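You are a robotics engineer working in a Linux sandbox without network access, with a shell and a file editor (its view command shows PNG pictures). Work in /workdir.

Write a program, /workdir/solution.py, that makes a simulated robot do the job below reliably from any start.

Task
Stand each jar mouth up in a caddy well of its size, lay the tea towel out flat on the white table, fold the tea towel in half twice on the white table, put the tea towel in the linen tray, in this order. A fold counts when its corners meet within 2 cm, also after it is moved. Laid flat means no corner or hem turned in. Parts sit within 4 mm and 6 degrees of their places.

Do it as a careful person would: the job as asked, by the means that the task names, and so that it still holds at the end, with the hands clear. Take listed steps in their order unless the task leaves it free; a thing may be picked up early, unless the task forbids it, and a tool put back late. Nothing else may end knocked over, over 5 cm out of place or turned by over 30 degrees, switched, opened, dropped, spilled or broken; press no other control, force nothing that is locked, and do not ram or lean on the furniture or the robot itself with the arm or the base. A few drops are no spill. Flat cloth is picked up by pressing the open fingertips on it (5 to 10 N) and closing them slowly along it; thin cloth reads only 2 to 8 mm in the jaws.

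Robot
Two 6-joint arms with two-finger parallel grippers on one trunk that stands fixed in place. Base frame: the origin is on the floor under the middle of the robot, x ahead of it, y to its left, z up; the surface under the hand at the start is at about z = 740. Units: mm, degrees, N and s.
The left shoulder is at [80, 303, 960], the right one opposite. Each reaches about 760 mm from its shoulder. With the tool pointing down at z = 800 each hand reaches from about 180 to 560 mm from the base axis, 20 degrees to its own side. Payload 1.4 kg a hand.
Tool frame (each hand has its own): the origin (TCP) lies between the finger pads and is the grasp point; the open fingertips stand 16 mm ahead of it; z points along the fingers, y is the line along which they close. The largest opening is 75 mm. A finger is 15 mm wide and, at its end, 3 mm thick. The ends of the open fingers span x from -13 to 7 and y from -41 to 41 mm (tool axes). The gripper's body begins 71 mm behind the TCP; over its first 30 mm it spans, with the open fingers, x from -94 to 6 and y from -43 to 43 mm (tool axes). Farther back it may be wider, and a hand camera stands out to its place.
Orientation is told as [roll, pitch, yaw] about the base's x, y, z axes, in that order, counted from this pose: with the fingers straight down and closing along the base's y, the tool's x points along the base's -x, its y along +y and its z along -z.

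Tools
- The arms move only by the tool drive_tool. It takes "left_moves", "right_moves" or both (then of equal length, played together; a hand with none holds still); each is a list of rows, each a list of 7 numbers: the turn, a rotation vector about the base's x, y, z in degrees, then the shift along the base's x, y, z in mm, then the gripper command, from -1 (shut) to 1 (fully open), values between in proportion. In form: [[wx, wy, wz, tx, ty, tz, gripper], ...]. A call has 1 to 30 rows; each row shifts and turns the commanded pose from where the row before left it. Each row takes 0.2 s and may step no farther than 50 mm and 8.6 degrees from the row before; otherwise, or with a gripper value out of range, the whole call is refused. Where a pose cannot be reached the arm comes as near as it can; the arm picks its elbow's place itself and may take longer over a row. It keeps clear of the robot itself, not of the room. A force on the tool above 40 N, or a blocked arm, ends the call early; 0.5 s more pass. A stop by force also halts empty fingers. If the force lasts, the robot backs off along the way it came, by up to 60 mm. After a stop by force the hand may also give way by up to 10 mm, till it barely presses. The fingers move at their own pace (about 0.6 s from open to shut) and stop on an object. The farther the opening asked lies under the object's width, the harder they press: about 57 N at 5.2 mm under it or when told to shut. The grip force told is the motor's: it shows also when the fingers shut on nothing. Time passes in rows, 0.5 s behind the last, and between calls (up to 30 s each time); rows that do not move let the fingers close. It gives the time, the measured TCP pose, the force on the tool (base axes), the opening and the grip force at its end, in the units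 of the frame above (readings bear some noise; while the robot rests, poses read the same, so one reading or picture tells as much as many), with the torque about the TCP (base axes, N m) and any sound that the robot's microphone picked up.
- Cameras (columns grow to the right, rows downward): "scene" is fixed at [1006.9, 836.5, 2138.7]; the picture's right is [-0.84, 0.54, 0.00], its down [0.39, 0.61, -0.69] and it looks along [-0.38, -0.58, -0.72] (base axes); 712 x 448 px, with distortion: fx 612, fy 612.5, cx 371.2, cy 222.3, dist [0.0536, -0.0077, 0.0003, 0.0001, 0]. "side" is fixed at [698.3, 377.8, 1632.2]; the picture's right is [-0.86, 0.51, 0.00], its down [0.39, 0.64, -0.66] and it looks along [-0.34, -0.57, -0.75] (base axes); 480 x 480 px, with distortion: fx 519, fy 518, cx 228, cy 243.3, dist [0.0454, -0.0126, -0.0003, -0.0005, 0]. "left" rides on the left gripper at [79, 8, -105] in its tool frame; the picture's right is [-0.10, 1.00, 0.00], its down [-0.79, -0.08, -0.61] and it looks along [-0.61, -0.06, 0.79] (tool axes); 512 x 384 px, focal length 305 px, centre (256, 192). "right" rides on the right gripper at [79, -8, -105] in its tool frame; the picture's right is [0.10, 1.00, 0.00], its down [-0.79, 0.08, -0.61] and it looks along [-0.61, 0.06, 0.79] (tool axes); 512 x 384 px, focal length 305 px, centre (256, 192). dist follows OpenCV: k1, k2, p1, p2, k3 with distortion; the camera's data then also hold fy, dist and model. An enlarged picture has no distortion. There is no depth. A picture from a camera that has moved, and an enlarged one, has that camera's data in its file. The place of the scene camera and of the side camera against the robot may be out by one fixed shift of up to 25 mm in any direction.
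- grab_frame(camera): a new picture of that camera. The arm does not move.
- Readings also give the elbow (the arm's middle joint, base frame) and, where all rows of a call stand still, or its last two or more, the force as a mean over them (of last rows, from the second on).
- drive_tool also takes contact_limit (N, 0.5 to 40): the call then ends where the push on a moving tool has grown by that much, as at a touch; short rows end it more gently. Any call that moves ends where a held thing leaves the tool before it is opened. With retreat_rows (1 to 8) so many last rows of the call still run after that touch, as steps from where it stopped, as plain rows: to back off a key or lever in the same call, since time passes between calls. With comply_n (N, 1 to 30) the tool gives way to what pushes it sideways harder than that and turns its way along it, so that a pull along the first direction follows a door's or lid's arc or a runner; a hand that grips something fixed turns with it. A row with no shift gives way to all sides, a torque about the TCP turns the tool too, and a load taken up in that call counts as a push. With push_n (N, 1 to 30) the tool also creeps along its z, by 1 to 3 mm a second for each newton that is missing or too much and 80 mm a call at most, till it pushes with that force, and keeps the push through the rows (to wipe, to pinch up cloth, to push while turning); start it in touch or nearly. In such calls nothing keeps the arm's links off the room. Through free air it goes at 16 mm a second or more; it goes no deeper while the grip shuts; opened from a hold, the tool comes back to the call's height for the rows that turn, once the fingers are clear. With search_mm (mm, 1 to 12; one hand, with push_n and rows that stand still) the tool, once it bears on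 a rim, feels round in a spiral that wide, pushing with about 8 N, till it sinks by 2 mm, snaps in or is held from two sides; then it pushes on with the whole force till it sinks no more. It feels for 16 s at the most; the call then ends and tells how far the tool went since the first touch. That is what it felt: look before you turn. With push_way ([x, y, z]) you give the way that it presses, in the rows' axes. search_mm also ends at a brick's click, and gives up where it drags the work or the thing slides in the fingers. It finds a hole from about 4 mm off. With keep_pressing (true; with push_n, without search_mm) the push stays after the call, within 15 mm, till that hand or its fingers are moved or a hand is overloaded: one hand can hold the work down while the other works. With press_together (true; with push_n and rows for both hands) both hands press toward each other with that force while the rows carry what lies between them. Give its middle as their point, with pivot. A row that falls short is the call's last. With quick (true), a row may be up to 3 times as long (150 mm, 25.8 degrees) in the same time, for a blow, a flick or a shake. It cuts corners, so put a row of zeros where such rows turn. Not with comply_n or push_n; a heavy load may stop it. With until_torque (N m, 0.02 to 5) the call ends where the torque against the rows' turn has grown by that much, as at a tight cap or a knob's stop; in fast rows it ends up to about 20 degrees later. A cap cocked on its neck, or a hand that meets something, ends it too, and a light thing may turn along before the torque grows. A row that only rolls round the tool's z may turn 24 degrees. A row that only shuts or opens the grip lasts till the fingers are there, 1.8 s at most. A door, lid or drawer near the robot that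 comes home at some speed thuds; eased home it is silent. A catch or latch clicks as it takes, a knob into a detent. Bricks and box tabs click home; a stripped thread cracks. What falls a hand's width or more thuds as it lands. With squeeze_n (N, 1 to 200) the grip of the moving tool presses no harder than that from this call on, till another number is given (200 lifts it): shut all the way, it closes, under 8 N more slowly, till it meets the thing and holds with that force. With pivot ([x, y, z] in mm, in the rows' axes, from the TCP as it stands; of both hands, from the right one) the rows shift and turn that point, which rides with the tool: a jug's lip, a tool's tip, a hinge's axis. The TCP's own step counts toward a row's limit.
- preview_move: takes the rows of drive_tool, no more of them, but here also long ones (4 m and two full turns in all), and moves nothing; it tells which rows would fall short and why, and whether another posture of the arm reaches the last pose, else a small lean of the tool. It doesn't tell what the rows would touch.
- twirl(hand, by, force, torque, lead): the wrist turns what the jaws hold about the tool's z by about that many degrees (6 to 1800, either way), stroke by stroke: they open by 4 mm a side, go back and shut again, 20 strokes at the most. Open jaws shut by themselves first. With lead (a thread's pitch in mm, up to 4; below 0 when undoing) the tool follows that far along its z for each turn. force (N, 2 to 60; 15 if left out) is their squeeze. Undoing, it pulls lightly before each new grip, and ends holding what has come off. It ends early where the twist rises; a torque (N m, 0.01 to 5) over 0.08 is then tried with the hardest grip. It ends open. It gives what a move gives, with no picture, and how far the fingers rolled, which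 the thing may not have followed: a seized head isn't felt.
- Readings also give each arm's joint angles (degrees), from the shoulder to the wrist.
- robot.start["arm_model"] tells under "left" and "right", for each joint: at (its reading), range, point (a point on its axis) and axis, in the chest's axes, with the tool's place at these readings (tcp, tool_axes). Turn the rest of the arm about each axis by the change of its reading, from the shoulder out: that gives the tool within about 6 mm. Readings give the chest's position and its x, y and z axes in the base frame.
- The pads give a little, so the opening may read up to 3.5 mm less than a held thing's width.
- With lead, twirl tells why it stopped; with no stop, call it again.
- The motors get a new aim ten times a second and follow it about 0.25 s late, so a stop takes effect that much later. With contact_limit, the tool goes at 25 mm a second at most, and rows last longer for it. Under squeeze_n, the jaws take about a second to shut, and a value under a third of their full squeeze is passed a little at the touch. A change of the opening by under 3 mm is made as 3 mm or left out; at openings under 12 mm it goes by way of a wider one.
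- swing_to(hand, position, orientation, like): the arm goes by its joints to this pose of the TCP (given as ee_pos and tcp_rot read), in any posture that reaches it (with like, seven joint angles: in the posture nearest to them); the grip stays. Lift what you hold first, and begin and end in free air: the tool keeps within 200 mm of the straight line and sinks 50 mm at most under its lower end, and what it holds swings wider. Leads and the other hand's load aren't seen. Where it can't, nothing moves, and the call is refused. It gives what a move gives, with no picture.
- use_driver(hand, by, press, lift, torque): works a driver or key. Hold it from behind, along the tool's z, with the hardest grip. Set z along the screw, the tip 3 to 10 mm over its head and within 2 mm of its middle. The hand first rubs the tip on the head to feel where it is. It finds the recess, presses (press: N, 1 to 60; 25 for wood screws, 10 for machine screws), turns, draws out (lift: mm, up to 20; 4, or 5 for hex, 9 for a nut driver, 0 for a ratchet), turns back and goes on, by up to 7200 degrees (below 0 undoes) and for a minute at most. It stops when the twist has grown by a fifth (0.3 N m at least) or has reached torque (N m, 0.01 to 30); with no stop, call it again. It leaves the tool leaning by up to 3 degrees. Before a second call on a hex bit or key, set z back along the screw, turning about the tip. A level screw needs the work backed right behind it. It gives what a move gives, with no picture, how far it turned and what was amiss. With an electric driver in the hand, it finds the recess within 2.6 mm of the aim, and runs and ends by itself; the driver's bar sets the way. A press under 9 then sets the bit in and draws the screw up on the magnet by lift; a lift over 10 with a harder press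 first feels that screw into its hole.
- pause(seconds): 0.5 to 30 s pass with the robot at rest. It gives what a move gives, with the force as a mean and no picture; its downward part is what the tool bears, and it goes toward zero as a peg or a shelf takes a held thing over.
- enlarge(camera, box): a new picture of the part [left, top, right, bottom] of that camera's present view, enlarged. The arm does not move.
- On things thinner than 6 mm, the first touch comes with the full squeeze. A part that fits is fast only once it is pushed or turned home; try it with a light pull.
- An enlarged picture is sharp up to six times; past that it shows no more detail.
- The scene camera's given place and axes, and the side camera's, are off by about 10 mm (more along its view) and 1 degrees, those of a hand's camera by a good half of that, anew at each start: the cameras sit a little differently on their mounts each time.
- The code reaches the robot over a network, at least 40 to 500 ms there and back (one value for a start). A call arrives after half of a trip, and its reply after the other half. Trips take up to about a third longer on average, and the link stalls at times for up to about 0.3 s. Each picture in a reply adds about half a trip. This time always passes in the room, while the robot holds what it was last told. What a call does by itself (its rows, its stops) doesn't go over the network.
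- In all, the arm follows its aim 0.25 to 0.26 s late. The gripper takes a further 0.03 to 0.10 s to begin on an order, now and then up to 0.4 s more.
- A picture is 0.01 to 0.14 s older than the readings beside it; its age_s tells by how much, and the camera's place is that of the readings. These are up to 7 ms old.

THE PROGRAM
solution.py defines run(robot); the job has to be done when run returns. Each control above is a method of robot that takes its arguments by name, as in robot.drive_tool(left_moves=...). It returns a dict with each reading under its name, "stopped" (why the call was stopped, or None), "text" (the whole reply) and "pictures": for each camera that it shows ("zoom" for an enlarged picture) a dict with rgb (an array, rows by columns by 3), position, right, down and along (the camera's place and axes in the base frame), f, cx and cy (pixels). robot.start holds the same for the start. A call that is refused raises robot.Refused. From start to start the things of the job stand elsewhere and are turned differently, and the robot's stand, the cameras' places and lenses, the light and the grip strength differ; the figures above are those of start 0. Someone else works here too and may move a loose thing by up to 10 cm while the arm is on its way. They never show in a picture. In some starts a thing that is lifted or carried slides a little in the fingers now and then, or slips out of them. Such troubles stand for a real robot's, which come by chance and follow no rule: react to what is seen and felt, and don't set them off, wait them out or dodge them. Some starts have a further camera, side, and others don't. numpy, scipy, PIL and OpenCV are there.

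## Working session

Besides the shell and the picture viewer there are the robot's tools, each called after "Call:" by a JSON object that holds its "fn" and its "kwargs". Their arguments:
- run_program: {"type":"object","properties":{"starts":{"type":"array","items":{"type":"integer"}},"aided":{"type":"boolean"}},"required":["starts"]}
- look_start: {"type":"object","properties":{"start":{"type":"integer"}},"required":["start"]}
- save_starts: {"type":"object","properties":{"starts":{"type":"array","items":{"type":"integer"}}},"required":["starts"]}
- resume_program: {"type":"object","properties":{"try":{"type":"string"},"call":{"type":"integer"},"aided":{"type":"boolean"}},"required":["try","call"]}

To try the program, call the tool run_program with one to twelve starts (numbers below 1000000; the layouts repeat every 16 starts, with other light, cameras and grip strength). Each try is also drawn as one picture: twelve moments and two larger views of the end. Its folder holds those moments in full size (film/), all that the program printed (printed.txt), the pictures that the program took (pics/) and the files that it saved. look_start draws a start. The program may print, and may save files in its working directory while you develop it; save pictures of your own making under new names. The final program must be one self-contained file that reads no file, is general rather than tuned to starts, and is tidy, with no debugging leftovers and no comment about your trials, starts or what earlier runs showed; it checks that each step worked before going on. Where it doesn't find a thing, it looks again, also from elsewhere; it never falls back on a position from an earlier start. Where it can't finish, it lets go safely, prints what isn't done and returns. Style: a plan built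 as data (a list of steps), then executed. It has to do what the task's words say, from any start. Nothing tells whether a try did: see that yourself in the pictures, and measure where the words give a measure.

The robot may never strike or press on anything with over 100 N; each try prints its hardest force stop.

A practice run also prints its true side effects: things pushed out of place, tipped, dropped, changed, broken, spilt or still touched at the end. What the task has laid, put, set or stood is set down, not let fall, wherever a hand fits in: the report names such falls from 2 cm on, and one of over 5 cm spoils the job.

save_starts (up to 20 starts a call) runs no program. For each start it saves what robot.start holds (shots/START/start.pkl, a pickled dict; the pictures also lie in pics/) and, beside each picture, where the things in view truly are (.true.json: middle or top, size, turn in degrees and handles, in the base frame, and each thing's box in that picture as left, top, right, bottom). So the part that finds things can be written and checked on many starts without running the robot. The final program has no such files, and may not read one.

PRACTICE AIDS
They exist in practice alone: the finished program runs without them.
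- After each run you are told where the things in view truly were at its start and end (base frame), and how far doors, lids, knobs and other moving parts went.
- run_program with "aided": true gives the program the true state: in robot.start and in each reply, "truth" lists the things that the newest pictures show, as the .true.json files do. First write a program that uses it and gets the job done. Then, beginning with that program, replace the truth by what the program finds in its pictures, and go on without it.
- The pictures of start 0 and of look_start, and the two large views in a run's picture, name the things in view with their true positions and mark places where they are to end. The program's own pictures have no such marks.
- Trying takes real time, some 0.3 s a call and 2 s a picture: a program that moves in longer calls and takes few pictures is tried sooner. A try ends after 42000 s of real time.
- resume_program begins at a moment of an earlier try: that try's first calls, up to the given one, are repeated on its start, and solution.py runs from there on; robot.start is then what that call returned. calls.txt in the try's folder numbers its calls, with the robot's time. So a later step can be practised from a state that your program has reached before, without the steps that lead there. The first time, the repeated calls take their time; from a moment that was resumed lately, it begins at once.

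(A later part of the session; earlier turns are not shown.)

```bash
cd /workdir; cat src/10_arm.py src/20_rig.py src/45_room.py src/50_station.py
```

```text
# --------------------------------------------------------------------------------------------- arm

SHOULDER_OUT, UPPER_ARM, FOREARM, WRIST_LINK = 20.0, 264.0, 252.25, 74.0
FOREARM_BEND = 13.76 * DEG
WRIST_TO_TCP = np.array([44.0, 0.0, 166.4])
JOINT_LOW = np.array([-146, -86, 24, -87, -87, -117]) * DEG
JOINT_HIGH = np.array([146, 116, 172, 87, 87, 117]) * DEG
JOINT_RESERVE = np.array([6, 5, 7, 3, 5, 3]) * DEG
LEAST_WRIST_OUT = 80.0
STIFFNESS = np.array([80.0, 80.0, 80.0, 10.0, 10.0, 10.0])  # N m per radian of lag
FRICTION_LAG = np.array([0.35, 0.75, 0.5, 0.8, 0.8, 0.85]) * DEG
FRICTION_PER_LOAD = np.array([0, 0.05, 0.08, 0, 0, 0]) * DEG
GEAR_PLAY = np.array([0.19, 0.04, 0.05, 0.08, 0.06, 0.05]) * DEG
SAG_PER_LOAD = np.array([0, 0.05, 0.05, 0.45, 0.45, 0]) * DEG
FULL_OPENING = 75.0
FINGERTIP = np.array([0.0, 0.0, 16.0])
CAMERA_MOUNT = {
    "left": (np.array([79.3, 7.9, -104.7]), from_rotvec(np.array([-28.45, -31.37, 91.73]) * DEG)),
    "right": (np.array([79.3, -7.9, -104.7]), from_rotvec(np.array([-30.55, -27.72, 81.1]) * DEG)),
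}

# Balls (x, y, z, radius; tool axes) that cover the hand. A finger's y counts from its pad.
FINGER_BALLS = np.array([
    [-1, 1.5, 13, 3], [4, 2, 6, 3], [-11, 2, 5, 3], [2, 4, -12, 5], [-20, 4, -13, 5],
    [-1, 8, -34, 8], [-36, 8, -33, 8], [-6, 12, -58, 13], [-42, 12, -57, 13], [-80, 12, -61, 13]])
HAND_BALLS = np.array([
    [-20, -22, -85, 28], [-20, 22, -85, 28], [-68, -22, -85, 28], [-68, 22, -85, 28],
    [-50, 0, -122, 42], [-44, 0, -166, 36], [-44, 0, -205, 38],
    [88, 0, -117, 27], [52, 0, -126, 12], [18, 0, -136, 12]])
LIMB_RADII = np.array([46, 46, 46, 46, 46, 46, 46, 66, 52, 50, 46])
FINGER_COUNT = 2 * len(FINGER_BALLS)
HAND_COUNT = FINGER_COUNT + len(HAND_BALLS)

TRUNK_MIDDLE, TRUNK_HALF = np.array([57.0, 0.0]), np.array([123.0, 463.0])
TRUNK_BOTTOM, TRUNK_TOP = 838.0, 892.0
MAST_PLACE, MAST_RADIUS = np.array([-40.0, 0.0]), 35.0


class Arm:
    """Kinematics of one arm, with what has been learnt of its joints and its camera.

    Joint angles are the true ones unless a name says `read`. The motors' readings differ from
    them by fixed offsets, by sag under gravity and by gear play.
    """

    def __init__(self, name, reading):
        self.name = name
        self.side = 1 if name == "left" else -1
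        self.base = np.array([60.0, 300.0 * self.side, 960.0])
        self.offset = np.zeros(6)
        self.mount_error = np.zeros(6)
        self.sense = np.zeros(6)
        self.friction = np.ones(6)
        self.take(reading)
        self.aim = self.read.copy()
        self.opening = self.width

    def take(self, reading):
        position = np.array(reading[self.name + "_ee_pos"], float)
        turn = Rotation.from_euler("xyz", reading[self.name + "_tcp_rot"], degrees=True)
        self.read = self.inverse(position, turn.as_matrix() @ attitude(0, 0))
        self.angles = list(reading[self.name + "_joint angles"])
        self.width = reading[self.name + "_width"]
        self.grip_force = reading[self.name + "_grip_force"]
        self.force = np.array(reading[self.name + "_ft_force"], float)

    @property
    def joints(self):
        return self.to_true(self.read, self.sense)

    @property
    def pose(self):
        return self.forward(self.joints)

    @property
    def tip(self):
        return self.tip_at(self.joints)

    def tip_at(self, q):
        position, tool = self.forward(q)
        return position + tool @ FINGERTIP

    def to_true(self, read, sense):
        return read + self.offset + SAG_PER_LOAD * self.gravity_load(read) - GEAR_PLAY * sense

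    def to_read(self, joints, sense):
        return joints - self.offset - SAG_PER_LOAD * self.gravity_load(joints) + GEAR_PLAY * sense

    def dead_band(self, joints):
        """How far each joint trails its command while it moves."""
        return self.friction * (FRICTION_LAG + FRICTION_PER_LOAD * abs(self.gravity_load(joints)))

    def chain(self, q):
        """A point on each joint's axis, those axes, and the tool's pose."""
        q = np.moveaxis(np.asarray(q, float), -1, 0)
        swivel = turn_about(2, q[0])
        out, across = swivel[..., 0], swivel[..., 1]

        def link(length, pitch):
            return length * (np.sin(pitch)[..., None] * out + np.cos(pitch)[..., None] * UP)

        shoulder = self.base + SHOULDER_OUT * out
        elbow = shoulder + link(UPPER_ARM, q[1])
        wrist = elbow + link(FOREARM, q[1] + q[2] - FOREARM_BEND)
        pitched = swivel @ turn_about(1, q[1] + q[2] + q[3])
        hub = wrist + WRIST_LINK * pitched[..., 2]
        tool = pitched @ turn_about(0, q[4]) @ turn_about(2, q[5])
        points = np.stack([self.base + 0 * out, shoulder, elbow, wrist, hub, hub], axis=-2)
        axes = np.stack([swivel[..., 2], across, across, across, pitched[..., 0], tool[..., 2]], -2)
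        return points, axes, hub + tool @ WRIST_TO_TCP, tool

    def forward(self, q):
        return self.chain(q)[2:]

    def inverse(self, position, tool):
        """Joint angles for tool poses; the elbow comes out straight where they are too far."""
        hub = position - tool @ WRIST_TO_TCP - self.base
        swivel = bearing(hub)
        local = turn_about(2, -swivel) @ tool
        pitch = np.arctan2(local[..., 0, 2], local[..., 2, 2]) % (2 * np.pi)
        out = norm(hub[..., :2]) - SHOULDER_OUT - WRIST_LINK * np.sin(pitch)
        up = hub[..., 2] - WRIST_LINK * np.cos(pitch)
        cosine = (out ** 2 + up ** 2 - UPPER_ARM ** 2 - FOREARM ** 2) / (2 * UPPER_ARM * FOREARM)
        bend = np.arccos(np.clip(cosine, -1, 1))
        shoulder = np.arctan2(out, up) - np.arctan2(
            FOREARM * np.sin(bend), UPPER_ARM + FOREARM * np.cos(bend))
        elbow = bend + FOREARM_BEND
        return np.stack([swivel, shoulder, elbow, pitch - shoulder - elbow,
                         np.arcsin(np.clip(-local[..., 1, 2], -1, 1)),
                         np.arctan2(local[..., 1, 0], local[..., 1, 1])], axis=-1)

    def reach_tip(self, tip, tool):
        """Joint angles that bring the point between the fingertips to `tip`."""
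        return self.inverse(tip - tool @ FINGERTIP, tool)

    def shift_tip(self, q, shift):
        """Postures like q with the fingertips shifted; the hand leans over where the joints would run out."""
        leans = np.outer(np.arange(0, 40, 2), [1, -1]).reshape(-1, *[1] * q.ndim) * DEG
        postures = self.reach_tip(self.tip_at(q) + shift, self.forward(q + leans * np.eye(6)[3])[1])
        slack = np.minimum(self.slack(postures), np.minimum(self.slack(q), 0) - DEG)
        return np.take_along_axis(postures, slack.argmax(axis=0)[None, ..., None], axis=0)[0]

    def slack(self, q):
        """The least angle that any joint has left of its working range; below 0 out of reach."""
        read = q - self.offset
        pitches = np.cumsum(read[..., 1:4], axis=-1) - [0, FOREARM_BEND, 0]
        wrist_out = SHOULDER_OUT + np.sin(pitches) @ [UPPER_ARM, FOREARM, WRIST_LINK]
        ranges = np.minimum(read - JOINT_LOW, JOINT_HIGH - read) - JOINT_RESERVE
        return np.minimum(ranges.min(axis=-1), (wrist_out - LEAST_WRIST_OUT) / UPPER_ARM)

    def jacobian(self, q, point):
        """How a point that rides on the tool shifts, and how the tool turns, with each joint."""
        points, axes, _, _ = self.chain(q)
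        return np.vstack([np.cross(axes, point - points).T, axes.T])

    def gravity_load(self, q):
        """The torque of the arm's own weight on each joint, in N m."""
        points, axes, _, tool = self.chain(q)
        middles = (points[..., 1:4, :] + points[..., 2:5, :]) / 2
        links = [(middles[..., 0, :], 1.5, 2), (middles[..., 1, :], 1.0, 3),
                 (middles[..., 2, :], 0.8, 4), (points[..., 4, :] + 70 * tool[..., 2], 0.8, 6)]
        load = np.zeros(np.shape(q))
        for middle, mass, carriers in links:
            moment = np.cross(middle[..., None, :] - points, -9.81e-3 * mass * UP)
            load[..., :carriers] += (moment * axes).sum(axis=-1)[..., :carriers]
        return load

    def camera_in_tool(self):
        place, axes = CAMERA_MOUNT[self.name]
        return place + self.mount_error[:3], from_rotvec(self.mount_error[3:]) @ axes

    def camera(self, q):
        position, tool = self.forward(q)
        place, axes = self.camera_in_tool()
        return position + tool @ place, tool @ axes

    def balls(self, q, opening):
        """Centres and radii of balls that cover the fingers, the hand and the arm, in this order."""
        points, axes, position, tool = self.chain(q)
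        finger = FINGER_BALLS + [0, opening / 2, 0, 0]
        hand = np.vstack([finger, finger * [1, -1, 1, 1], HAND_BALLS])
        shoulder, elbow, wrist, hub = np.moveaxis(points[..., 1:5, :], -2, 0)
        crest = elbow + 55 * unit(np.cross(wrist - elbow, axes[..., 2, :]))
        limb = [hub - 65 * axes[..., 4, :]]
        limb += [wrist + t * (crest - wrist) for t in np.linspace(0, 1, 6)]
        limb += [elbow + t * (shoulder - elbow) for t in np.linspace(0, 0.6, 4)]
        centres = position[..., None, :] + hand[:, :3] @ np.swapaxes(tool, -1, -2)
        return (np.concatenate([centres, np.stack(limb, axis=-2)], axis=-2),
                np.concatenate([hand[:, 3], LIMB_RADII]))

    def own_gap(self, centres, radii):
        """Distance from the hand to the arm's own shoulder."""
        return (norm(centres - self.base) - radii)[..., :HAND_COUNT].min(axis=-1) - 80


# ------------------------------------------------------------------------------------------ motion

ROW_SHIFT, ROW_TURN, ROWS_PER_CALL = 48.0, 8.3 * DEG, 30


def row_lengths(arm, joints):
    """The length of each step of a joint path, in rows at full speed."""
    position, tool = arm.forward(joints)
    turn = norm(to_rotvec(tool[1:] @ np.swapaxes(tool[:-1], 1, 2)))
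    swing = abs(np.diff(joints, axis=0)).max(axis=1) / 1.3
    return np.maximum(norm(np.diff(position, axis=0)) / ROW_SHIFT, np.maximum(turn, swing) / ROW_TURN)


def resample(values, stations, wanted):
    return np.stack([np.interp(wanted, stations, column) for column in np.transpose(values)], axis=1)


class Rig:
    """Moves the two arms along joint paths, making up for the friction of their soft joints."""

    def __init__(self, robot):
        self.robot = robot
        self.arms = [Arm(name, robot.start) for name in ("left", "right")]

    def other(self, arm):
        return self.arms[arm is self.arms[0]]

    def call(self, control, **arguments):
        try:
            reply = getattr(self.robot, control)(**arguments)
        except self.robot.Refused as refusal:
            raise Trouble(f"{control} was refused: {refusal}") from refusal
        if "left_ee_pos" in reply:
            for arm in self.arms:
                arm.take(reply)
        return reply

    def send(self, aims, openings=None, **options):
        """Commands, for each arm, a series of joint aims (as read), one row each, and perhaps of openings.

        Returns why the arms did not get through it, if they did not.
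        """
        series = {}
        for arm, joints in aims.items():
            jaws = np.full(len(joints), arm.opening) if openings is None else openings
            series[arm] = np.column_stack([[arm.aim, *np.clip(joints, JOINT_LOW, JOINT_HIGH)], [jaws[0], *jaws]])
        while True:
            lengths = np.max([row_lengths(arm, s[:, :6]) for arm, s in series.items()], axis=0)
            if lengths.max() <= 1:
                break
            steps = np.hstack([0] + [i + np.arange(1, n + 1) / n for i, n in enumerate(lengths // 1 + 1)])
            series = {arm: resample(s, np.arange(len(s)), steps) for arm, s in series.items()}
        for first in range(0, len(lengths), ROWS_PER_CALL):
            parts = {arm: s[first:first + ROWS_PER_CALL + 1] for arm, s in series.items()}
            reply = self.call("drive_tool", **options, **{arm.name + "_moves": self.rows(arm, part) for arm, part in parts.items()})
            for arm, part in parts.items():
                arm.aim, arm.opening = part[-1, :6], part[-1, 6]
            fault = reply["stopped"] or next((key for key in reply if "out of reach" in key), None)
            if fault:
                for arm in self.arms:
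                    self.resync(arm)
                if "left the tool" in fault:
                    raise Slip("something slipped from the fingers")
                return fault
        return None

    @staticmethod
    def rows(arm, series):
        position, tool = arm.forward(series[:, :6])
        turns = to_rotvec(tool[1:] @ np.swapaxes(tool[:-1], 1, 2)) / DEG
        grips = np.clip(2 * series[1:, 6] / FULL_OPENING - 1, -1, 1)
        return np.column_stack([turns, np.diff(position, axis=0), grips]).tolist()

    def follow(self, paths, speed=1.0, press=0.0, rest=1, sliding=False, opening=None):
        """Runs equally long joint paths together; `press` is a downward force and `opening` that of the jaws at their end."""
        paths = {arm: np.vstack([arm.joints, path]) for arm, path in paths.items()}
        lengths = np.max([row_lengths(arm, path) for arm, path in paths.items()], axis=0)
        stations = np.concatenate([[0], np.cumsum(lengths + 1e-6)])
        pace = np.concatenate([[0.6], np.ones(int(stations[-1] / (0.92 * speed))), [0.55, 0.2]])
        wanted = stations[-1] * np.cumsum(pace) / pace.sum()
        aims, steady = {}, {}
        for arm, path in paths.items():
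            joints = resample(path, stations, wanted)
            senses = self.senses(path[0], joints, arm.sense)
            aim = arm.to_read(joints, senses) + senses * arm.dead_band(joints)
            torque = arm.jacobian(joints[-1], arm.forward(joints[-1])[0])[2] * -press / 1000
            aims[arm] = np.vstack([aim + sliding * torque / STIFFNESS] + [aim[-1] + torque / STIFFNESS] * rest)
            arm.sense = senses[-1]
            steady[arm] = (joints[-1] - joints[max(len(joints) - 6, 0)]) * arm.sense > 3 * DEG
        shares = np.pad(wanted / wanted[-1], (1, rest), constant_values=(0, 1))[:-1]
        fault = self.send(aims, opening and arm.opening + shares * (opening - arm.opening))
        if fault and any(norm(arm.tip - arm.tip_at(path[-1])) > 35 for arm, path in paths.items()):
            raise Trouble(f"a move fell short: {fault}")
        if not (press or fault):
            for arm, moved in steady.items():
                ratio = (arm.aim - arm.read) * arm.sense / arm.dead_band(arm.read)
                arm.friction[moved] *= np.clip(ratio[moved], 0.6, 1.6) ** 0.2

    @staticmethod
    def senses(start, joints, sense):
        """The direction in which each joint is travelling at each point of a path."""
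        farthest, senses = start, []
        for q in joints:
            sense = np.where(abs(q - farthest) > 0.08 * DEG, np.sign(q - farthest), sense)
            farthest = np.where((q - farthest) * sense > 0, q, farthest)
            senses.append(sense)
        return np.array(senses)

    def settle(self, goals, within=1.0, point=FINGERTIP, tries=4):
        """Nudges sticking joints till a point on each tool is that near to where it should be."""
        for _ in range(tries):
            aims = {}
            for arm, goal in goals.items():
                (position, tool), (wanted, axes) = arm.pose, arm.forward(goal)
                error = goal - arm.joints
                near = norm(position + tool @ point - wanted - axes @ point) < within
                if near and abs(error).max() < within * 0.8 * DEG:
                    continue
                moving = abs(error) > 0.07 * DEG
                sense = np.where(moving, np.sign(error), arm.sense)
                reversal = (sense - arm.sense) * (0.85 * arm.dead_band(goal) + GEAR_PLAY)
                aims[arm] = [arm.aim + moving * error + reversal] * 2
                arm.sense = sense
            if not aims:
                return
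            self.send(aims)

    def set_jaws(self, openings, **options):
        for arm, opening in openings.items():
            arm.opening = opening
        self.send({arm: [arm.aim] * 2 for arm in openings}, **options)

    def resync(self, arm):
        """Makes the command known again after a call that has shifted it by itself."""
        position, tool = arm.forward(arm.read)
        angles = Rotation.from_matrix(tool @ attitude(0, 0).T).as_euler("xyz", degrees=True)
        arm.aim, arm.sense = arm.read.copy(), np.zeros(6)
        self.call("swing_to", hand=arm.name, position=position.tolist(), orientation=angles.tolist(),
                  like=arm.angles)

    def wait(self, seconds):
        self.call("pause", seconds=seconds)


# ---------------------------------------------------------------------------------------- the room

SAFE_RADIUS, SAFE_HEIGHT = 490.0, TABLE_Z + 105


class Room:
    """What is known to stand around the robot."""

    def __init__(self):
        self.table = self.tray = self.caddy = self.jars = None
        self.towel = np.zeros((0, 2))

    @property
    def free_wells(self):
        return [well for well in range(len(WELL_PLACES)) if all(jar.well != well for jar in self.jars)]

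    def move_caddy(self, place):
        self.caddy.place[:] = place
        for jar in self.jars:
            if jar.well is not None:
                jar.foot = well_foot(self.caddy, jar.well)

    def from_towel(self, points):
        """Level distance from points to the towel, as it was last seen."""
        return KDTree(self.towel).query(points[..., :2])[0]

    def open_table(self, points):
        """How far the bare table reaches round points on it."""
        return np.min([self.free_space(points), self.tray.outside(points), -self.table.outside(points)], axis=0)

    def before_wall(self, points):
        """How far points lie short of the wall, which runs along the table's far edge."""
        away = self.table.axes[:, 1] * np.sign(self.table.axes[:, 1] @ self.table.middle)
        return TABLE_HALF[1] - (points - self.table.middle) @ away

    def free_space(self, points, ignore=()):
        """Distance from points to the nearest thing, the table's top aside."""
        height = points[..., 2]
        beside = abs(points[..., :2] - TRUNK_MIDDLE) - TRUNK_HALF
        gaps = [outside_prism(outside_prism(beside[..., 0], beside[..., 1]),
                              np.maximum(height - TRUNK_TOP, TRUNK_BOTTOM - height)),
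                norm(points[..., :2] - MAST_PLACE) - MAST_RADIUS - 30]
        if self.table:
            gaps.append(self.before_wall(points))
        if self.caddy and self.caddy not in ignore:
            gaps.append(outside_prism(self.caddy.outside(points), height - CADDY_TOP))
        if self.tray:
            gaps.append(outside_prism(abs(self.tray.outside(points) + 2) - 2, height - TRAY_TOP))
        if self.jars is None:
            gaps.append(height - SAFE_HEIGHT)
        for jar in self.jars or ():
            if jar not in ignore:
                gaps.append(jar.distance(points))
        return np.min(gaps, axis=0)

    def clearance(self, arm, joints, opening=FULL_OPENING, ignore=(), lift=0.0):
        """Distance from an arm to the nearest thing.

        The fingertips may touch the table, and count as higher by `lift` against all else.
        """
        centres, radii = arm.balls(joints, opening)
        over_table = centres[..., 2] - TABLE_Z + np.where(radii < 6, 25, 0)
        gaps = np.minimum(self.free_space(centres + np.outer(radii < 9, lift * UP), ignore), over_table)
        if not self.table:
            gaps = np.minimum(gaps, SAFE_RADIUS - norm((centres - arm.base)[..., :2]))
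        return np.minimum((gaps - radii).min(axis=-1), arm.own_gap(centres, radii))


def gap_between(arm, joints, other, other_joints, openings=(FULL_OPENING, FULL_OPENING)):
    """Distance between the two arms, as they are or, if that is less, as the robot reads them."""
    return np.minimum(*(ball_gap(*arm.balls(joints - share * arm.offset, openings[0]),
                                 *other.balls(other_joints - share * other.offset, openings[1])) for share in (0, 1)))


def ball_gap(mine, my_radii, theirs, their_radii):
    squares = ((mine ** 2).sum(-1)[..., :, None] + (theirs ** 2).sum(-1)[..., None, :]
               - 2 * mine @ np.swapaxes(theirs, -1, -2))
    return (np.sqrt(np.maximum(squares, 0)) - my_radii[:, None] - their_radii).min(axis=(-1, -2))


# -------------------------------------------------------------------------- getting about, looking

FOLDED = np.array([0, -35, 115, 75, 0, 0]) * DEG


class Station:
    """The robot at its table: safe travel, pictures and the calibration."""

    def __init__(self, robot):
        self.rig, self.random = Rig(robot), np.random.default_rng(0)
        self.arms = self.rig.arms
        hands = {arm.name: arm for arm in self.arms}
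        self.cameras = {name: Camera(name, picture, hands.get(name))
                        for name, picture in robot.start["pictures"].items()}
        self.forget()

    def forget(self):
        """Drops all that has been learnt of the room and the cameras."""
        self.room = Room()
        self.fixed = [camera for camera in self.cameras.values() if not camera.arm]
        self.calibration = Calibration(self.arms, self.cameras.values())

    def clearance(self, arm, joints, opening=FULL_OPENING, ignore=()):
        """Distance from an arm to the room and to the other arm as it stands."""
        other = self.rig.other(arm)
        return np.minimum(self.room.clearance(arm, joints, opening, ignore),
                          gap_between(arm, joints, other, other.joints, (opening, other.width)) - 5)

    def route(self, arm, goal, ignore=()):
        """A joint path to the goal that keeps clear, by way of raised postures if need be."""
        start, opening = arm.joints, max(arm.opening, arm.width)
        ends = self.clearance(arm, np.array([start, goal]), opening, ignore)

        def detours(q):
            position, tool = arm.forward(q)
            poses = [position + 50 * UP, position + 110 * UP, position - 70 * tool[:, 2] + 40 * UP]
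            postures = [q] + [arm.inverse(p, tool) for p in poses]
            postures += [q + np.array([swivel * arm.side, -lift, 0, 0, 0, 0]) * DEG
                         for swivel, lift in ((0, 15), (0, 30), (10, 3), (25, 0), (25, 20), (-25, 10))]
            postures += [np.append(q[0] + swivel * arm.side * DEG, FOLDED[1:]) for swivel in (0, 35)]
            return [p for p in postures if p is q or arm.slack(p) > 0]

        def length(vias):
            return abs(np.diff([start, *vias, goal], axis=0)).max(axis=1).sum()

        narrow = None
        for vias in sorted(itertools.product(detours(start), detours(goal)), key=length):
            legs = zip((start, *vias), (*vias, goal))
            path = np.vstack([np.linspace(a, b, int(abs(b - a).max() / (2.5 * DEG)) + 2) for a, b in legs])
            way = np.concatenate([[0], np.cumsum(norm(np.diff(arm.forward(path)[0], axis=0)))])
            needed = np.minimum(22, np.minimum(ends[0] + 0.1 * way, ends[1] + 0.1 * (way[-1] - way)) - 3)
            gaps = self.clearance(arm, path, opening, ignore)
            if (gaps > needed).all():
                return path
            if narrow is None and (gaps > np.minimum(needed - 3, 10)).all():
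                narrow = path
        if narrow is None:
            raise Trouble(f"the {arm.name} arm has no clear way")
        return narrow

    def travel(self, arm, goal, ignore=(), speed=1.0, rest=1):
        if abs(goal - arm.joints).max() > 1.5 * DEG:
            self.rig.follow({arm: self.route(arm, goal, ignore)}, speed, rest=rest)

    def visit(self, arm, postures):
        """Travels to the first of some postures to which there is a clear way; returns its number."""
        for number, posture in enumerate(postures[:6]):
            try:
                path = self.route(arm, posture)
            except Trouble:
                continue
            if abs(posture - arm.joints).max() > 1.5 * DEG:
                self.rig.follow({arm: path}, rest=2)
            return number
        raise Trouble(f"the {arm.name} arm has no clear way")

    def park(self, *arms, showing=np.zeros((0, 3))):
        """Folds arms away, each where it hides least of some points from the fixed cameras."""
        waiting = list(arms or self.arms)
        for number, arm in enumerate(waiting):
            postures = FOLDED + np.outer([55, 90, 125, 20], [arm.side * DEG, 0, 0, 0, 0, 0])
            centres, radii = arm.balls(postures, arm.width)
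            cost = 0.03 * abs(postures - arm.joints).max(axis=1) + [0, 0.03, 0.06, 0.06]
            for camera in self.fixed if len(showing) else ():
                eye = camera.pose()[0]
                beside = norm(np.cross(centres[:, :, None] - eye, unit(showing - eye)))
                cost += (beside < radii[:, None] + 15).any(axis=1).mean(axis=1)
            try:
                self.visit(arm, postures[np.argsort(cost + 9 * (self.clearance(arm, postures) < 25))])
            except Trouble:
                if number:
                    raise
                waiting += [self.rig.other(arm), arm]

    def let_go(self, *arms):
        """Opens hands and lifts those that are low off whatever is under them."""
        for arm in arms or self.arms:
            if arm.opening < FULL_OPENING:
                self.rig.set_jaws({arm: min(max(arm.width + 18, 45), FULL_OPENING)})
            position, tool = arm.pose
            path = arm.inverse(np.linspace(position, at_height(position, SAFE_HEIGHT + 45), 12), tool)
            path = path[np.minimum.accumulate(arm.slack(path)) > min(arm.slack(arm.joints), 0) - 2 * DEG]
            if position[2] < SAFE_HEIGHT + 35:
                self.rig.follow({arm: path}, speed=0.4)
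            arm.opening = FULL_OPENING

    def look(self, camera, around=None):
        """A new view; with points `around`, enlarged to what holds them, or None if they are out of sight."""
        if around is not None:
            pixels = camera.pixels(around, camera.pose())
            low, high = (np.clip(edge, 0, camera.size).astype(int) for edge in (pixels.min(0), pixels.max(0)))
            if (high - low).min() < 12:
                return None
            if (camera.size / (high - low)).min() > 1.3:
                reply = self.rig.call("enlarge", camera=camera.name, box=[*low.tolist(), *high.tolist()])
                return View(camera, reply["pictures"]["zoom"], self.arms)
        return View(camera, self.rig.call("grab_frame", camera=camera.name)["pictures"][camera.name], self.arms)

    def watch(self, around):
        """Views of some points from the fixed cameras."""
        return [view for view in (self.look(camera, around) for camera in self.fixed) if view]

    def viewpoints(self, arm, points, weights=1.0, margin=15):
        """Clear postures that show much of some points, and how steeply they show each (0: not at all)."""
        camera = self.cameras[arm.name]
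        joints = self.random.uniform([-1.1, -0.9, 0.7, 0, -0.6, -1.75], [1.1, 1.2, 2.6, 1.45, 0.6, 1.75], (12000, 6))
        joints[:, 0] += bearing(points.mean(axis=0) - arm.base)
        joints = joints[arm.slack(joints) > 0]
        eyes, axes = arm.camera(joints)
        seen = camera.clear_of_fingers(points, (eyes, axes), margin)
        best = np.argsort(-(seen * weights).sum(axis=1), kind="stable")[:500]
        best = best[self.clearance(arm, joints[best]) > 28]
        sight = unit(eyes[best, None] - points)
        steepness = seen[best] * sight[..., 2]
        for z in (TRUNK_BOTTOM, TRUNK_TOP):
            crossing = points + sight * (z - points[:, 2:]) / np.maximum(sight[..., 2:], 1e-3)
            steepness *= (abs(crossing[..., :2] - TRUNK_MIDDLE) > TRUNK_HALF).any(axis=-1) | (eyes[best, 2:] < z)
        return joints[best], steepness

    def overlook(self, arms, points, enlarged=False):
        """Views, one for each arm listed, that together show as much of some points as can be."""
        views, times_seen = [], np.zeros(len(points))
        for arm in arms:
            weights = 1 / (1 + 3 * times_seen) ** 2
            joints, steepness = self.viewpoints(arm, points, weights)
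            if not steepness.any():
                continue
            gain = np.sqrt(steepness) @ weights * (1 - 0.03 * abs(joints - arm.joints).max(axis=1))
            order = np.argsort(-gain)
            times_seen += steepness[order[self.visit(arm, joints[order])]]
            views.append(self.look(self.cameras[arm.name], surroundings(points, 30) if enlarged else None))
        return [view for view in views if view]


def surroundings(points, margin, rise=0.0):
    """The corners of boxes around points, for choosing what to enlarge."""
    steps = np.array(list(itertools.product((-margin, margin), (-margin, margin), (0, rise))))
    return (np.reshape(points, (-1, 1, 3)) + steps).reshape(-1, 3)
```

```bash
cd /workdir; cat dev/kit3.py dev/x_full.py dev/t57.py; wc dev/harness.py dev/jr.py; cat build.py
```

```text
def towel_truth(st,robot):
    t=robot.known['tea towel']; f=truth_map(st,robot)
    return np.array([f(c) for c in t['own_corners']])
def draw_towel(st,tw,name,true=None,haul=None):
    g=Grid(tw.middle,280,1.25); im=np.dstack([g.merge(tw.views,CLOTH_Z,lambda c:c[...,k]) for k in (2,1,0)])
    im=np.ascontiguousarray(np.clip(im*1.1,0,255).astype(np.uint8)); P=lambda p:tuple(g.to_cells(p).round().astype(int).tolist())
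    for p in tw.outline: cv2.circle(im,P(p),0,(0,255,255),1)
    for a,b,al in [(h.start,h.end,h.alignment) for h in tw.hems()]:
        cv2.line(im,P(a),P(b),(0,200,0) if al>.4 else (0,0,255),1); cv2.putText(im,'%.0f %.2f'%(norm(b-a),al),P((a+b)/2-left_of(unit(b-a))*25-[40,0,0]),0,.45,(0,0,0),1)
    if true is not None:
        for k,c in enumerate(true): cv2.circle(im,P(c),3,(255,0,255),-1); cv2.putText(im,'%d:%.0f'%(k,c[2]-740),P(c),0,.45,(255,0,255),1)
    if haul:
        for p in haul.pulls.values(): u=heading(p.outward[0])*p.kind.opening/2; s=p.track[0]+p.kind.lead*heading(p.outward[0]); cv2.line(im,P(s-u),P(s+u),(0,100,255),3); cv2.line(im,P(p.track[0]),P(p.track[-1]),(0,100,255),1)
    cv2.putText(im,name[:-4],(3,14),0,.5,(0,0,220),1); cv2.imwrite(name,im)
def kind_name(k): return next((n for n,v in globals().items() if isinstance(v,Pinch) and (v.opening,v.lead,v.drop)==(k.opening,k.lead,k.drop)),'?').replace('_PINCH','')
def show_haul(h):
    return '%s %s c%.1f gap%.0f turn%.0f '%(type(h).__name__,kind_name(h.pulls[h.arms[0]].kind),h.cost,min(h.mutual_gap,999),h.turn/DEG)+' '.join('%s %s>%s'%(p.arm.name[0],p.track[0,:2].astype(int),p.track[-1,:2].astype(int)) for p in h.pulls.values())
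def restore(robot,path):
    import types
    m=types.ModuleType('sol'); sys.modules['sol']=m; m.__dict__.update({k:v for k,v in globals().items() if isinstance(v,type)})
    st,known=pickle.load(open(path,'rb')); st.rig.robot=robot; robot.known={**known,**robot.known}; return st
def take_over(robot,path):
    st=restore(robot,path)
    for a in st.arms: a.take(robot.start); a.opening=a.width; st.rig.resync(a)
    return st
FILM=[]
def film(st,around,cams,label='',name='film1.png',cols=5):
    for c in cams:
        v=st.look(st.cameras[c.strip('!')]) if c.endswith('!') else st.look(st.cameras[c],around) if c in st.cameras else None
        im=np.zeros((234,312,3),np.uint8)
        if v:
            x=v.rgb[0:255,86:426] if c.endswith('!') else v.rgb; k=min(312/x.shape[1],234/x.shape[0]); x=cv2.resize(x,None,fx=k,fy=k,interpolation=cv2.INTER_AREA)[:234,:312]; im[:x.shape[0],:x.shape[1]]=x[...,::-1]
        cv2.putText(im,f'{label} {c}',(3,14),0,.5,(0,0,220),1); FILM.append(im)
    r=FILM+[0*FILM[0]]*(-len(FILM)%cols); cv2.imwrite(name,np.vstack([np.hstack(r[i:i+cols]) for i in range(0,len(r),cols)]))
def local(c,way): return ((c-c.mean(0))@np.array([way,left_of(way),UP]).T).round().astype(int).tolist()
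def gaps(c):
    d=norm(c[:,None]-c); return [int(round(d[i,j])) for i,j in ((0,1),(3,2),(0,3),(1,2),(0,2),(1,3))]
def state(st):
    if not SPY.truth: return ()
    c=towel_truth(st,SPY); return (c-[0,0,740]).round().astype(int).tolist(),gaps(c)
def grips(h): return [(a.name[0],a.width,round(a.grip_force)) for a in h.arms]
def variant():
    n=int(open('/tmp/variant').read()); open('/tmp/variant','w').write(str(n+1)); say('VARIANT',n); return n
def watch_work(st,filming=True):
    """logging around the real code"""
    def seen(tw,*a,**k):
        tw.tag='t%03d'%SPY.n; c=towel_truth(st,SPY) if SPY.truth else None; draw_towel(st,tw,tw.tag+'.png',c); st.last_towel=tw
        r=tw.tag,'area %.2f seen %.2f rag %.0f'%(tw.area/TOWEL_AREA,tw.share_seen,tw.raggedness),'sides',side_lengths(tw.corners).round()
        if SPY.truth: r+=('true',gaps(c),(c[:,2]-740).round(),'err',norm(tw.corners[:,None,:2]-c[:,:2]).min(0).round(),SPY.known['tea towel'].get('lies_open'))
        save(st,tw.tag); return r
    trace('see_towel',seen)
    def sighted(s,h,arm):
        mark=h.pulls[arm].mark; t=''
        if not mark: return ...
        if SPY.truth: c=towel_truth(st,SPY); t=((c[np.argsort(norm(c-mark.corner))[:2]]-mark.corner)@mark.hems.T).round().tolist()
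        return arm.name,(mark.hems@s).round(1),'true corners',t
    trace('sight',sighted,Haul)
    def shot(h,label,cams):
        if filming and not isinstance(h,Slide): film(st,surroundings(at_height(np.mean([p.track[-1] for p in h.pulls.values()],0),TABLE_Z),190),cams,label)
    miss=lambda h,arms,k:[(a.tip-a.tip_at(h.posture(a,k))).round().astype(int).tolist() for a in arms]
    trace('pinch',lambda r,h,arms:(shot(h,'shut',[arms[0].name+'!']),miss(h,arms,1),grips(h),*state(st))[1:],Haul)
    trace('gather',lambda r,h,arms,k:...,Haul)
    trace('carry',lambda r,h:(miss(h,h.arms,-2),grips(h),*state(st)),Haul)
    def wrap_run(C):
        old=C.run
        def run(h,towel):
            say('HAUL',show_haul(h))
            if getattr(towel,'tag',0) and C is not Hooking: draw_towel(st,towel,towel.tag+'.png',towel_truth(st,SPY) if SPY.truth else None,h)
            try: old(h,towel)
            except Trouble as e: say('haul TROUBLE',e); raise
            shot(h,'free',[h.arms[0].name+'!'] if C is Hooking else ['scene'])
            if SPY.truth:
                way=unit(at_height(h.pulls[h.arms[-1]].sweep,0.)+1e-6); c=towel_truth(st,SPY); say('done',*state(st),grips(h) if C is Hooking else '',('local',local(c,way)) if np.ptp(c,axis=0).max()<80 else '')
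        C.run=run
    for C in (Haul,Slide,Hooking,Doubling): wrap_run(C)
    trace('send',lambda r,*a,**k:r and r[:150] or ...,Rig)
def lenient():
    FLAT.least=(285,365); FLAT.raggedness=20; HALVED.least,HALVED.most,HALVED.raggedness=(170,285),(215,335),25
    QUARTERED.least,QUARTERED.most,QUARTERED.raggedness=(110,140),(200,240),40
LENIENT,MAX_HAULS=True,10
class Enough(Exception): pass
def corner_gaps(c):
    d=norm(c[:,None]-c); return [int(d[i,j]) for i,j in ((0,1),(3,2),(0,3),(1,2),(0,2),(1,3))]
def instrument(robot,st):
    aided=bool(robot.truth)
    if aided: trace_jars(robot,st); film_hauls(robot,st)
    def seen(tw,*a,**k):
        c=towel_truth(st,robot) if aided else None; tw.tag='t%03d'%robot.n; draw_towel(st,tw,tw.tag+'.png',c); q=tw.corners; st.last_towel=tw
        r=(tw.tag,'area %.2f seen %.2f rag %.0f'%(tw.area/TOWEL_AREA,tw.share_seen,tw.raggedness),'sides',side_lengths(q).round())
        if aided: r+=('true',corner_gaps(c),(c[:,2]-740).round(),'err',norm(q[:,None,:2]-c[:,:2]).min(0).round(),robot.known['tea towel'].get('lies_open'))
        save(st,tw.tag); return r
    trace('see_towel',seen)
    trace('run',lambda r,*a:...,Haul)
    moved=Towel.has_moved; alarm=[False]
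    def has_moved(tw,view):
        cloth,bare=cloth_and_bare(tw.room,tw.grid,view); r=moved(tw,view)
        n=int((bare&cv2.erode(tw.mask,disc(11))).sum()),int((cloth&(1-cv2.dilate(tw.mask,disc(14)))&cv2.dilate(tw.mask,disc(40))).sum())
        if r or n[0]>20: say('has_moved',r,n)
        if r: r=alarm[0]=not alarm[0]
        return r
    Towel.has_moved=has_moved
    old=TowelWork.haul; count=[0]
    def haul(self,choices):
        count[0]+=1
        if count[0]>MAX_HAULS: raise Enough()
        return old(self,choices)
    TowelWork.haul=haul
    trace('best_haul',lambda h,*a:h and (show_haul(h),[k for k,v in globals().items() if v is h.kind]))
def experiment(robot):
    plain=make_plan
    def traced_plan(st):
        instrument(robot,st); plan=plain(st)
        for k,step in enumerate(plan):
            def action(f=step.action,step=step,k=k):
                say('STEP',step.aim)
                try: f()
                except Trouble as e: say('STEP FAILED',e); raise
                except Enough: raise
                except Exception: print(traceback.format_exc()); raise
                save(st,'step%d'%k)
            step.action=action
        return plan
    globals()['make_plan']=traced_plan
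    if LENIENT:
        FLAT.raggedness=18
        HALVED.least,HALVED.most,HALVED.raggedness=(170,285),(215,335),25
        QUARTERED.least,QUARTERED.most,QUARTERED.raggedness=(110,140),(200,240),40
    try: real_run(robot)
    except Enough: say('ENOUGH')
import sys,pickle,time,glob,numpy as np; sys.path.insert(0,'/workdir/dev'); import sol; from sol import *
sys.modules['__main__'].__dict__.update({k:v for k,v in sol.__dict__.items() if isinstance(v,type)})
np.set_printoptions(precision=1,suppress=True,linewidth=200,legacy='1.25')
exec(open("/workdir/dev/kit3.py").read())
class T(Towel):
    def __init__(s,m,f,a,b):
        o=heading(f); l=left_of(o); s.corners=at_height(m,740.)+np.array([a*o-b*l,a*o+b*l,-a*o+b*l,-a*o-b*l]); s.closed=o
    def pale_way(s): return np.array([1.,1,0])
def chain(st,t,ways,cost,size):
    for k in range(5):
        t0=time.time(); sl=partial(slides,st,t,t.closed,cost); h=next(filter(None,(best_haul(st,c()) for c in (partial(sl,3.*2**k),partial(ways,t),partial(sl,-np.inf)))),None)
        print('   ',t.corners.mean(0)[:2].round(),round(bearing(t.closed)/DEG),h and show_haul(h),'%.0fs'%(time.time()-t0),flush=True)
        if not isinstance(h,Slide): return h,t
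        turn=h.turn-np.clip(h.turn/2,-SLIDE_LAG,SLIDE_LAG); t=T(np.mean([p.track[-1] for p in h.pulls.values()],0),bearing(t.closed)+turn,*size)
    return None,t
if __name__=='__main__':
    st,known=pickle.load(open('/workdir/runs/026_start1/t325.pk','rb'))
    chain(st,T([499,-24],np.pi/2,96,78),lambda t:towings(st,t,t.closed),towing_cost,(96,78))
  43  154 2273 dev/harness.py
  18   76 1616 dev/jr.py
  61  230 3889 total
import glob,sys
s=''.join(open(f).read() for f in sorted(glob.glob('/workdir/src/*.py'))).rstrip()+'\n'
open('/workdir/dev/sol.py','w').write(s)
if len(sys.argv)>1:
    s+='\n\n'+''.join(open('/workdir/dev/'+f+'.py').read() for f in ('harness','jr','kit3','kit6'))+open('/workdir/dev/'+sys.argv[1]).read()
open('/workdir/solution.py','w').write(s)
compile(s,'solution.py','exec'); print(len(s.split('\n')),'lines')
```

```bash
cd /workdir; cat dev/harness.py dev/jr.py dev/ed.py; cat dev/t58.py; ls runs | grep 026; grep -n "HAUL\|best_haul\|see_towel\|STEP\|Trouble\|TROUBLE" runs/026_start13/out.txt | cut -c1-260 | head -40
```

```text
import sys,os,time,pickle,traceback,resource
np.set_printoptions(precision=2,suppress=True,linewidth=200)
class Spy:
    def __init__(s,robot):
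        s.robot=robot; s.start=robot.start; s.Refused=robot.Refused; s.t0=time.time(); s.n=0; s.time=0; s.truth=robot.start.get('truth'); s.known={t['name']:t for t in s.truth or []}
        s.f=open('log.pk','wb'); s.note('start',{},robot.start)
    def note(s,name,k,r):
        r=dict(r); r['pictures']={c:dict(p,rgb=cv2.imencode('.png',p['rgb'],[cv2.IMWRITE_PNG_COMPRESSION,1])[1]) for c,p in r.get('pictures',{}).items()}
        pickle.dump((name,k,r),s.f); s.f.flush()
    def __getattr__(s,name):
        def call(**k):
            r=getattr(s.robot,name)(**k); s.n+=1; s.time=r.get('time',s.time); s.truth=r.get('truth') or s.truth; s.last=r; s.known.update({t['name']:t for t in s.truth or []})
            s.note(name,k,r); return r
        return call
    def thing(s,n): return [t for t in s.truth or [] if n in t['name']]
def say(*a):
    print('[%d %.0fs r%.0f c%.0f]'%(SPY.n,SPY.time,time.time()-SPY.t0,time.process_time()),*a,flush=True)
def startno(): return int(os.getcwd().split('start')[-1].split('_')[0])
def trace(name,show=lambda r,*a,**k:r,owner=None):
    f=getattr(owner,name) if owner else globals()[name]
    def g(*a,**k):
        try: r=f(*a,**k)
        except Trouble as e: say(name,'TROUBLE',e); raise
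        t=show(r,*a,**k)
        if t is not ...: say(name,t)
        return r
    if owner: setattr(owner,name,g)
    else: globals()[name]=g
real_run=globals().get('run')
def run(robot):
    global SPY
    SPY=Spy(robot); sys.stdout=open('out.txt','w')
    try: experiment(SPY)
    except Exception: print(traceback.format_exc())
    say('END maxrss',resource.getrusage(resource.RUSAGE_SELF).ru_maxrss//1024)
def dump(obj,name):
    import types
    m=types.ModuleType('sol'); sys.modules['sol']=m
    for k,v in list(globals().items()):
        if isinstance(v,type) and v.__module__ in('<run_path>','__main__','sol'): v.__module__='sol'; setattr(m,k,v)
    pickle.dump(obj,open(name,'wb'))
def save(st,name):
    r=st.rig.robot; st.rig.robot=None; t=st.__dict__.pop('last_towel',None); dump((st,SPY.known),name+'.pk'); st.rig.robot=r; st.last_towel=t; say('SAVED',name,'after call',SPY.n)
def truth_map(st,robot):
    tt=[t for t in robot.known.values() if t['name']=='white table'][0]; T=Landmark.table([*tt['top'][:2],tt['yaw']*DEG])
    return lambda p: st.room.table.to_room(T.to_own(np.array(p,float)))
def jar_truth(robot,st,m):
    f=truth_map(st,robot); js=robot.thing('washed'); c=robot.known['jar caddy']
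    if not js: return None
    t=min(js,key=lambda t:norm(f(t['centre'])-m.arm.pose[0])); C=Landmark.caddy([*c['centre'][:2],(c['yaw']+90)*DEG])
    return ((C.to_own(np.array(t['centre']))-[WELL_PLACES[m.well or 0],0,m.kind.height/2+774])@C.axes.T).round(),t['tilt'],c['centre'][:2],c['yaw']
def trace_jars(robot,st):
    trace('measure_jar',lambda r,v,k,f,*a:((r[0]-f).round(1),round(float(r[2]),2)) if norm(r[0]-f)>4 or r[2]<.36 else ...)
    trace('measure_caddy',lambda r,*a:(r[0][:3].round(1),round(float(r[1]),2)))
    trace('next_transfer',lambda t,p:(t.jar.kind.name,t.jar.foot,t.goal.well,t.arm.name,np.array([t.lean,t.pick_yaw,t.place_yaw])/DEG,round(t.merit,1)),JarPlanner)
    for n in('enter','seat'): trace(n,lambda r,m,*a:(r,(m.foot-m.mouth).round(),jar_truth(robot,st,m)),JarMove)
    trace('run',lambda r,m:jar_truth(robot,st,m),JarMove)
    trace('check_grip',lambda r,m:'SLID' if r else ...,JarMove)
    trace('look_for_jars',lambda r,st:[(j.kind.name,j.foot.round(),j.well,(np.array(j.tilt)/DEG).round()) for j in st.room.jars])
    trace('fit_fallen_jar',lambda r,*a:(r[0].middle.round(),(r[0].tilt/DEG).round(),round(r[1],2),[(truth_map(st,robot)(t['centre']).round(),t['tilt']) for t in robot.thing('washed') if t['tilt']>5]))
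    trace('resync',lambda r,*a:'',Rig)
def sub(p,*pairs):
    p='/workdir/src/'+p.removeprefix('src/') if not p.startswith('/') else p; s=open(p).read()
    for a,b in pairs:
        assert s.count(a)==1,(p,a,s.count(a)); s=s.replace(a,b)
    open(p,'w').write(s)
def between(p,start,end,new):
    """replace from `start` up to (not including) `end` (None: to the end)"""
    p='/workdir/src/'+p.removeprefix('src/') if not p.startswith('/') else p; s=open(p).read()
    assert s.count(start)==1,(p,start,s.count(start)); i=s.index(start); j=s.index(end,i+1) if end else len(s)
    open(p,'w').write(s[:i]+new+s[j:])
import sys,pickle,glob,numpy as np,cv2; sys.path.insert(0,'/workdir/dev'); import sol,lg; from sol import *
sys.modules['__main__'].__dict__.update({k:v for k,v in sol.__dict__.items() if isinstance(v,type)})
np.set_printoptions(precision=1,suppress=True,linewidth=200,legacy='1.25')
exec(open('jr.py').read()); exec(open('kit3.py').read()); rows=[]
for run in sys.argv[1:]:
    fs=sorted(glob.glob(f'/workdir/runs/{run}/t[0-9]*.pk')); V=None
    for f in fs:
        n=int(f.split('/t')[-1][:-3])
        try:
            st,known=pickle.load(open(f,'rb'))
            if known['tea towel'].get('lies_open',0)<.9: continue
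            V=V or lg.logviews(run,st); vs=[V[i] for i in range(n-7,n+1) if i in V]; tw=Towel(st.room,vs)
            class R: pass
            R.known=known; c=towel_truth(st,R); k=norm(tw.corners[:,None,:2]-c[:,:2]).argmin(1)
            print(run,n,len(vs),'rag %.0f'%tw.raggedness,'corner',k,'err',norm(tw.corners[:,:2]-c[k,:2]).round(),'z',(c[k,2]-740).round(),'tucks',tw.tucks)
            own=np.stack(np.meshgrid(*[np.arange(-15,60,.75)]*2),axis=-1); r=[]
            for p,t in zip(tw.corner_patches(tw.pale_way()),tw.tucks):
                v=max(vs,key=lambda v:p.locate(v)[0]); px=v.project(p.corner+own@p.hems).astype(np.float32); im=cv2.remap(v.rgb.astype(np.uint8),px[...,0],px[...,1],1)[...,::-1].copy(); cv2.putText(im,'%.0f'%t,(2,12),0,.45,(0,0,255),1); r.append(im)
            rows.append(np.hstack(r+[0*im[:,:8]]))
        except Exception as e: print(run,n,'ERR',repr(e)[:100])
rows+=[0*rows[0]]*(-len(rows)%3); cv2.imwrite('/workdir/view/a.png',np.vstack([np.hstack(rows[i:i+3]) for i in range(0,len(rows),3)]))
026_start1
026_start10
026_start13
026_start14
026_start18
026_start21
026_start27
026_start28
026_start3
026_start8
1:[0 0s r0 c1] STEP find the things on the table
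3:[52 92s r236 c13] STEP stand the jars in the caddy
35:[176 300s r978 c19] STEP lay the tea towel out flat
37:[182 309s r1010 c21] see_towel ('t182', 'area 0.22 seen 1.00 rag 91', 'sides', array([168., 260., 168., 260.]), 'true', [163, 163, 116, 123, 65, 278], array([ 1., 26., 46.,  1.]), 'err', array([136.,  31., 130.,  38.]), 0.24)
38:[182 309s r1017 c28] best_haul None
39:[182 309s r1025 c36] best_haul None
40:[182 309s r1038 c49] best_haul ('c12.6 gap21 r [ 401 -324]>[ 745 -240] l [ 271 -348]>[467  91]', ['TIP_PINCH'])
47:[197 385s r1520 c52] follow TROUBLE a move fell short: stopped in row 26 (right hand): the arm was blocked (forearm on the other arm); the commanded pose is now the measured one
48:[197 385s r1520 c52] advance TROUBLE a move fell short: stopped in row 26 (right hand): the arm was blocked (forearm on the other arm); the commanded pose is now the measured one
49:[197 385s r1520 c52] carry TROUBLE a move fell short: stopped in row 26 (right hand): the arm was blocked (forearm on the other arm); the commanded pose is now the measured one
50:[197 385s r1520 c52] run TROUBLE a move fell short: stopped in row 26 (right hand): the arm was blocked (forearm on the other arm); the commanded pose is now the measured one
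52:[215 422s r1680 c55] see_towel ('t215', 'area 0.23 seen 0.91 rag 17', 'sides', array([135., 195., 222., 143.]), 'true', [119, 251, 198, 167, 260, 237], array([27., 18.,  1., 59.]), 'err', array([26., 42.,  6., 49.]), 0.34)
53:[215 422s r1687 c63] best_haul ('c9.5 gap34 r [ 439 -210]>[ 745 -240] l [493 -55]>[467  91]', ['PEELING_PINCH'])
62:[234 473s r2243 c65] send TROUBLE something slipped from the fingers
63:[234 473s r2243 c65] follow TROUBLE something slipped from the fingers
64:[234 473s r2243 c65] advance TROUBLE something slipped from the fingers
65:[234 473s r2243 c65] carry TROUBLE something slipped from the fingers
66:[234 473s r2243 c65] run TROUBLE something slipped from the fingers
68:[252 511s r2369 c68] see_towel ('t252', 'area 0.27 seen 0.84 rag 70', 'sides', array([231., 207., 231., 207.]), 'true', [123, 270, 206, 176, 270, 256], array([26., 15.,  1., 58.]), 'err', array([ 20., 100.,  77.,  47.]), 0.37)
69:[252 511s r2376 c75] best_haul ('c12.9 gap42 r [ 429 -229]>[ 745 -240] l [492 -58]>[467  91]', ['TIP_PINCH'])
80:[293 607s r3078 c83] see_towel ('t293', 'area 0.12 seen 0.78 rag 70', 'sides', array([276., 124., 276., 124.]), 'true', [270, 276, 249, 258, 397, 26], array([4., 5., 2., 1.]), 'err', array([ 51.,  83., 120., 109.]), 0.31)
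81:[293 607s r3087 c92] best_haul ('c18.1 gap71 r [ 558 -146]>[ 745 -240] l [493  53]>[467  91]', ['PEELING_PINCH'])
88:[309 666s r3556 c93] send TROUBLE something slipped from the fingers
89:[309 666s r3556 c93] follow TROUBLE something slipped from the fingers
90:[309 666s r3556 c93] pinch TROUBLE something slipped from the fingers
91:[309 666s r3556 c93] run TROUBLE something slipped from the fingers
93:[331 718s r3668 c99] see_towel ('t331', 'area 0.13 seen 0.84 rag 41', 'sides', array([193., 121., 258.,  25.]), 'true', [259, 268, 227, 250, 382, 34], array([3., 3., 3., 1.]), 'err', array([105.,  15., 124.,  48.]), 0.3)
94:[331 718s r3680 c110] best_haul None
95:[331 718s r3689 c118] best_haul ('c8.4 gap48 r [498 -98]>[ 745 -240] l [481  52]>[467  91]', ['TIP_PINCH'])
105:[369 833s r4451 c126] see_towel ('t369', 'area 0.44 seen 0.84 rag 63', 'sides', array([389.,  90., 334., 205.]), 'true', [265, 375, 258, 155, 380, 360], array([53.,  2.,  5.,  1.]), 'err', array([79., 78., 11., 29.]), 0.63)
106:[369 833s r4458 c133] best_haul ('c4.5 gap110 l [ 361 -123]>[ 240 -127] r [ 599 -328]>[ 465 -396]', [])
115:[402 904s r4727 c139] see_towel ('t402', 'area 0.82 seen 0.95 rag 47', 'sides', array([352., 237., 376., 304.]), 'true', [354, 352, 300, 291, 454, 466], array([ 1.,  6., 22.,  1.]), 'err', array([19., 50.,  5., 11.]), 0.92)
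116:[402 904s r4731 c143] best_haul None
117:[402 904s r4735 c147] best_haul ('c9.7 gap88 l [450  27]>[ 218 -223] r [ 258 -114]>[ 394 -432]', [])
125:[436 988s r5314 c152] see_towel ('t436', 'area 0.82 seen 0.89 rag 56', 'sides', array([263., 324., 282., 388.]), 'true', [389, 353, 302, 311, 495, 467], array([ 1., 10., 13.,  1.]), 'err', array([10.,  5., 50., 32.]), 0.97)
126:[436 988s r5316 c155] best_haul None
127:[436 988s r5319 c157] best_haul None
128:[436 988s r5321 c159] best_haul None
129:[436 988s r5323 c162] best_haul None
130:[436 988s r5325 c164] best_haul None
```

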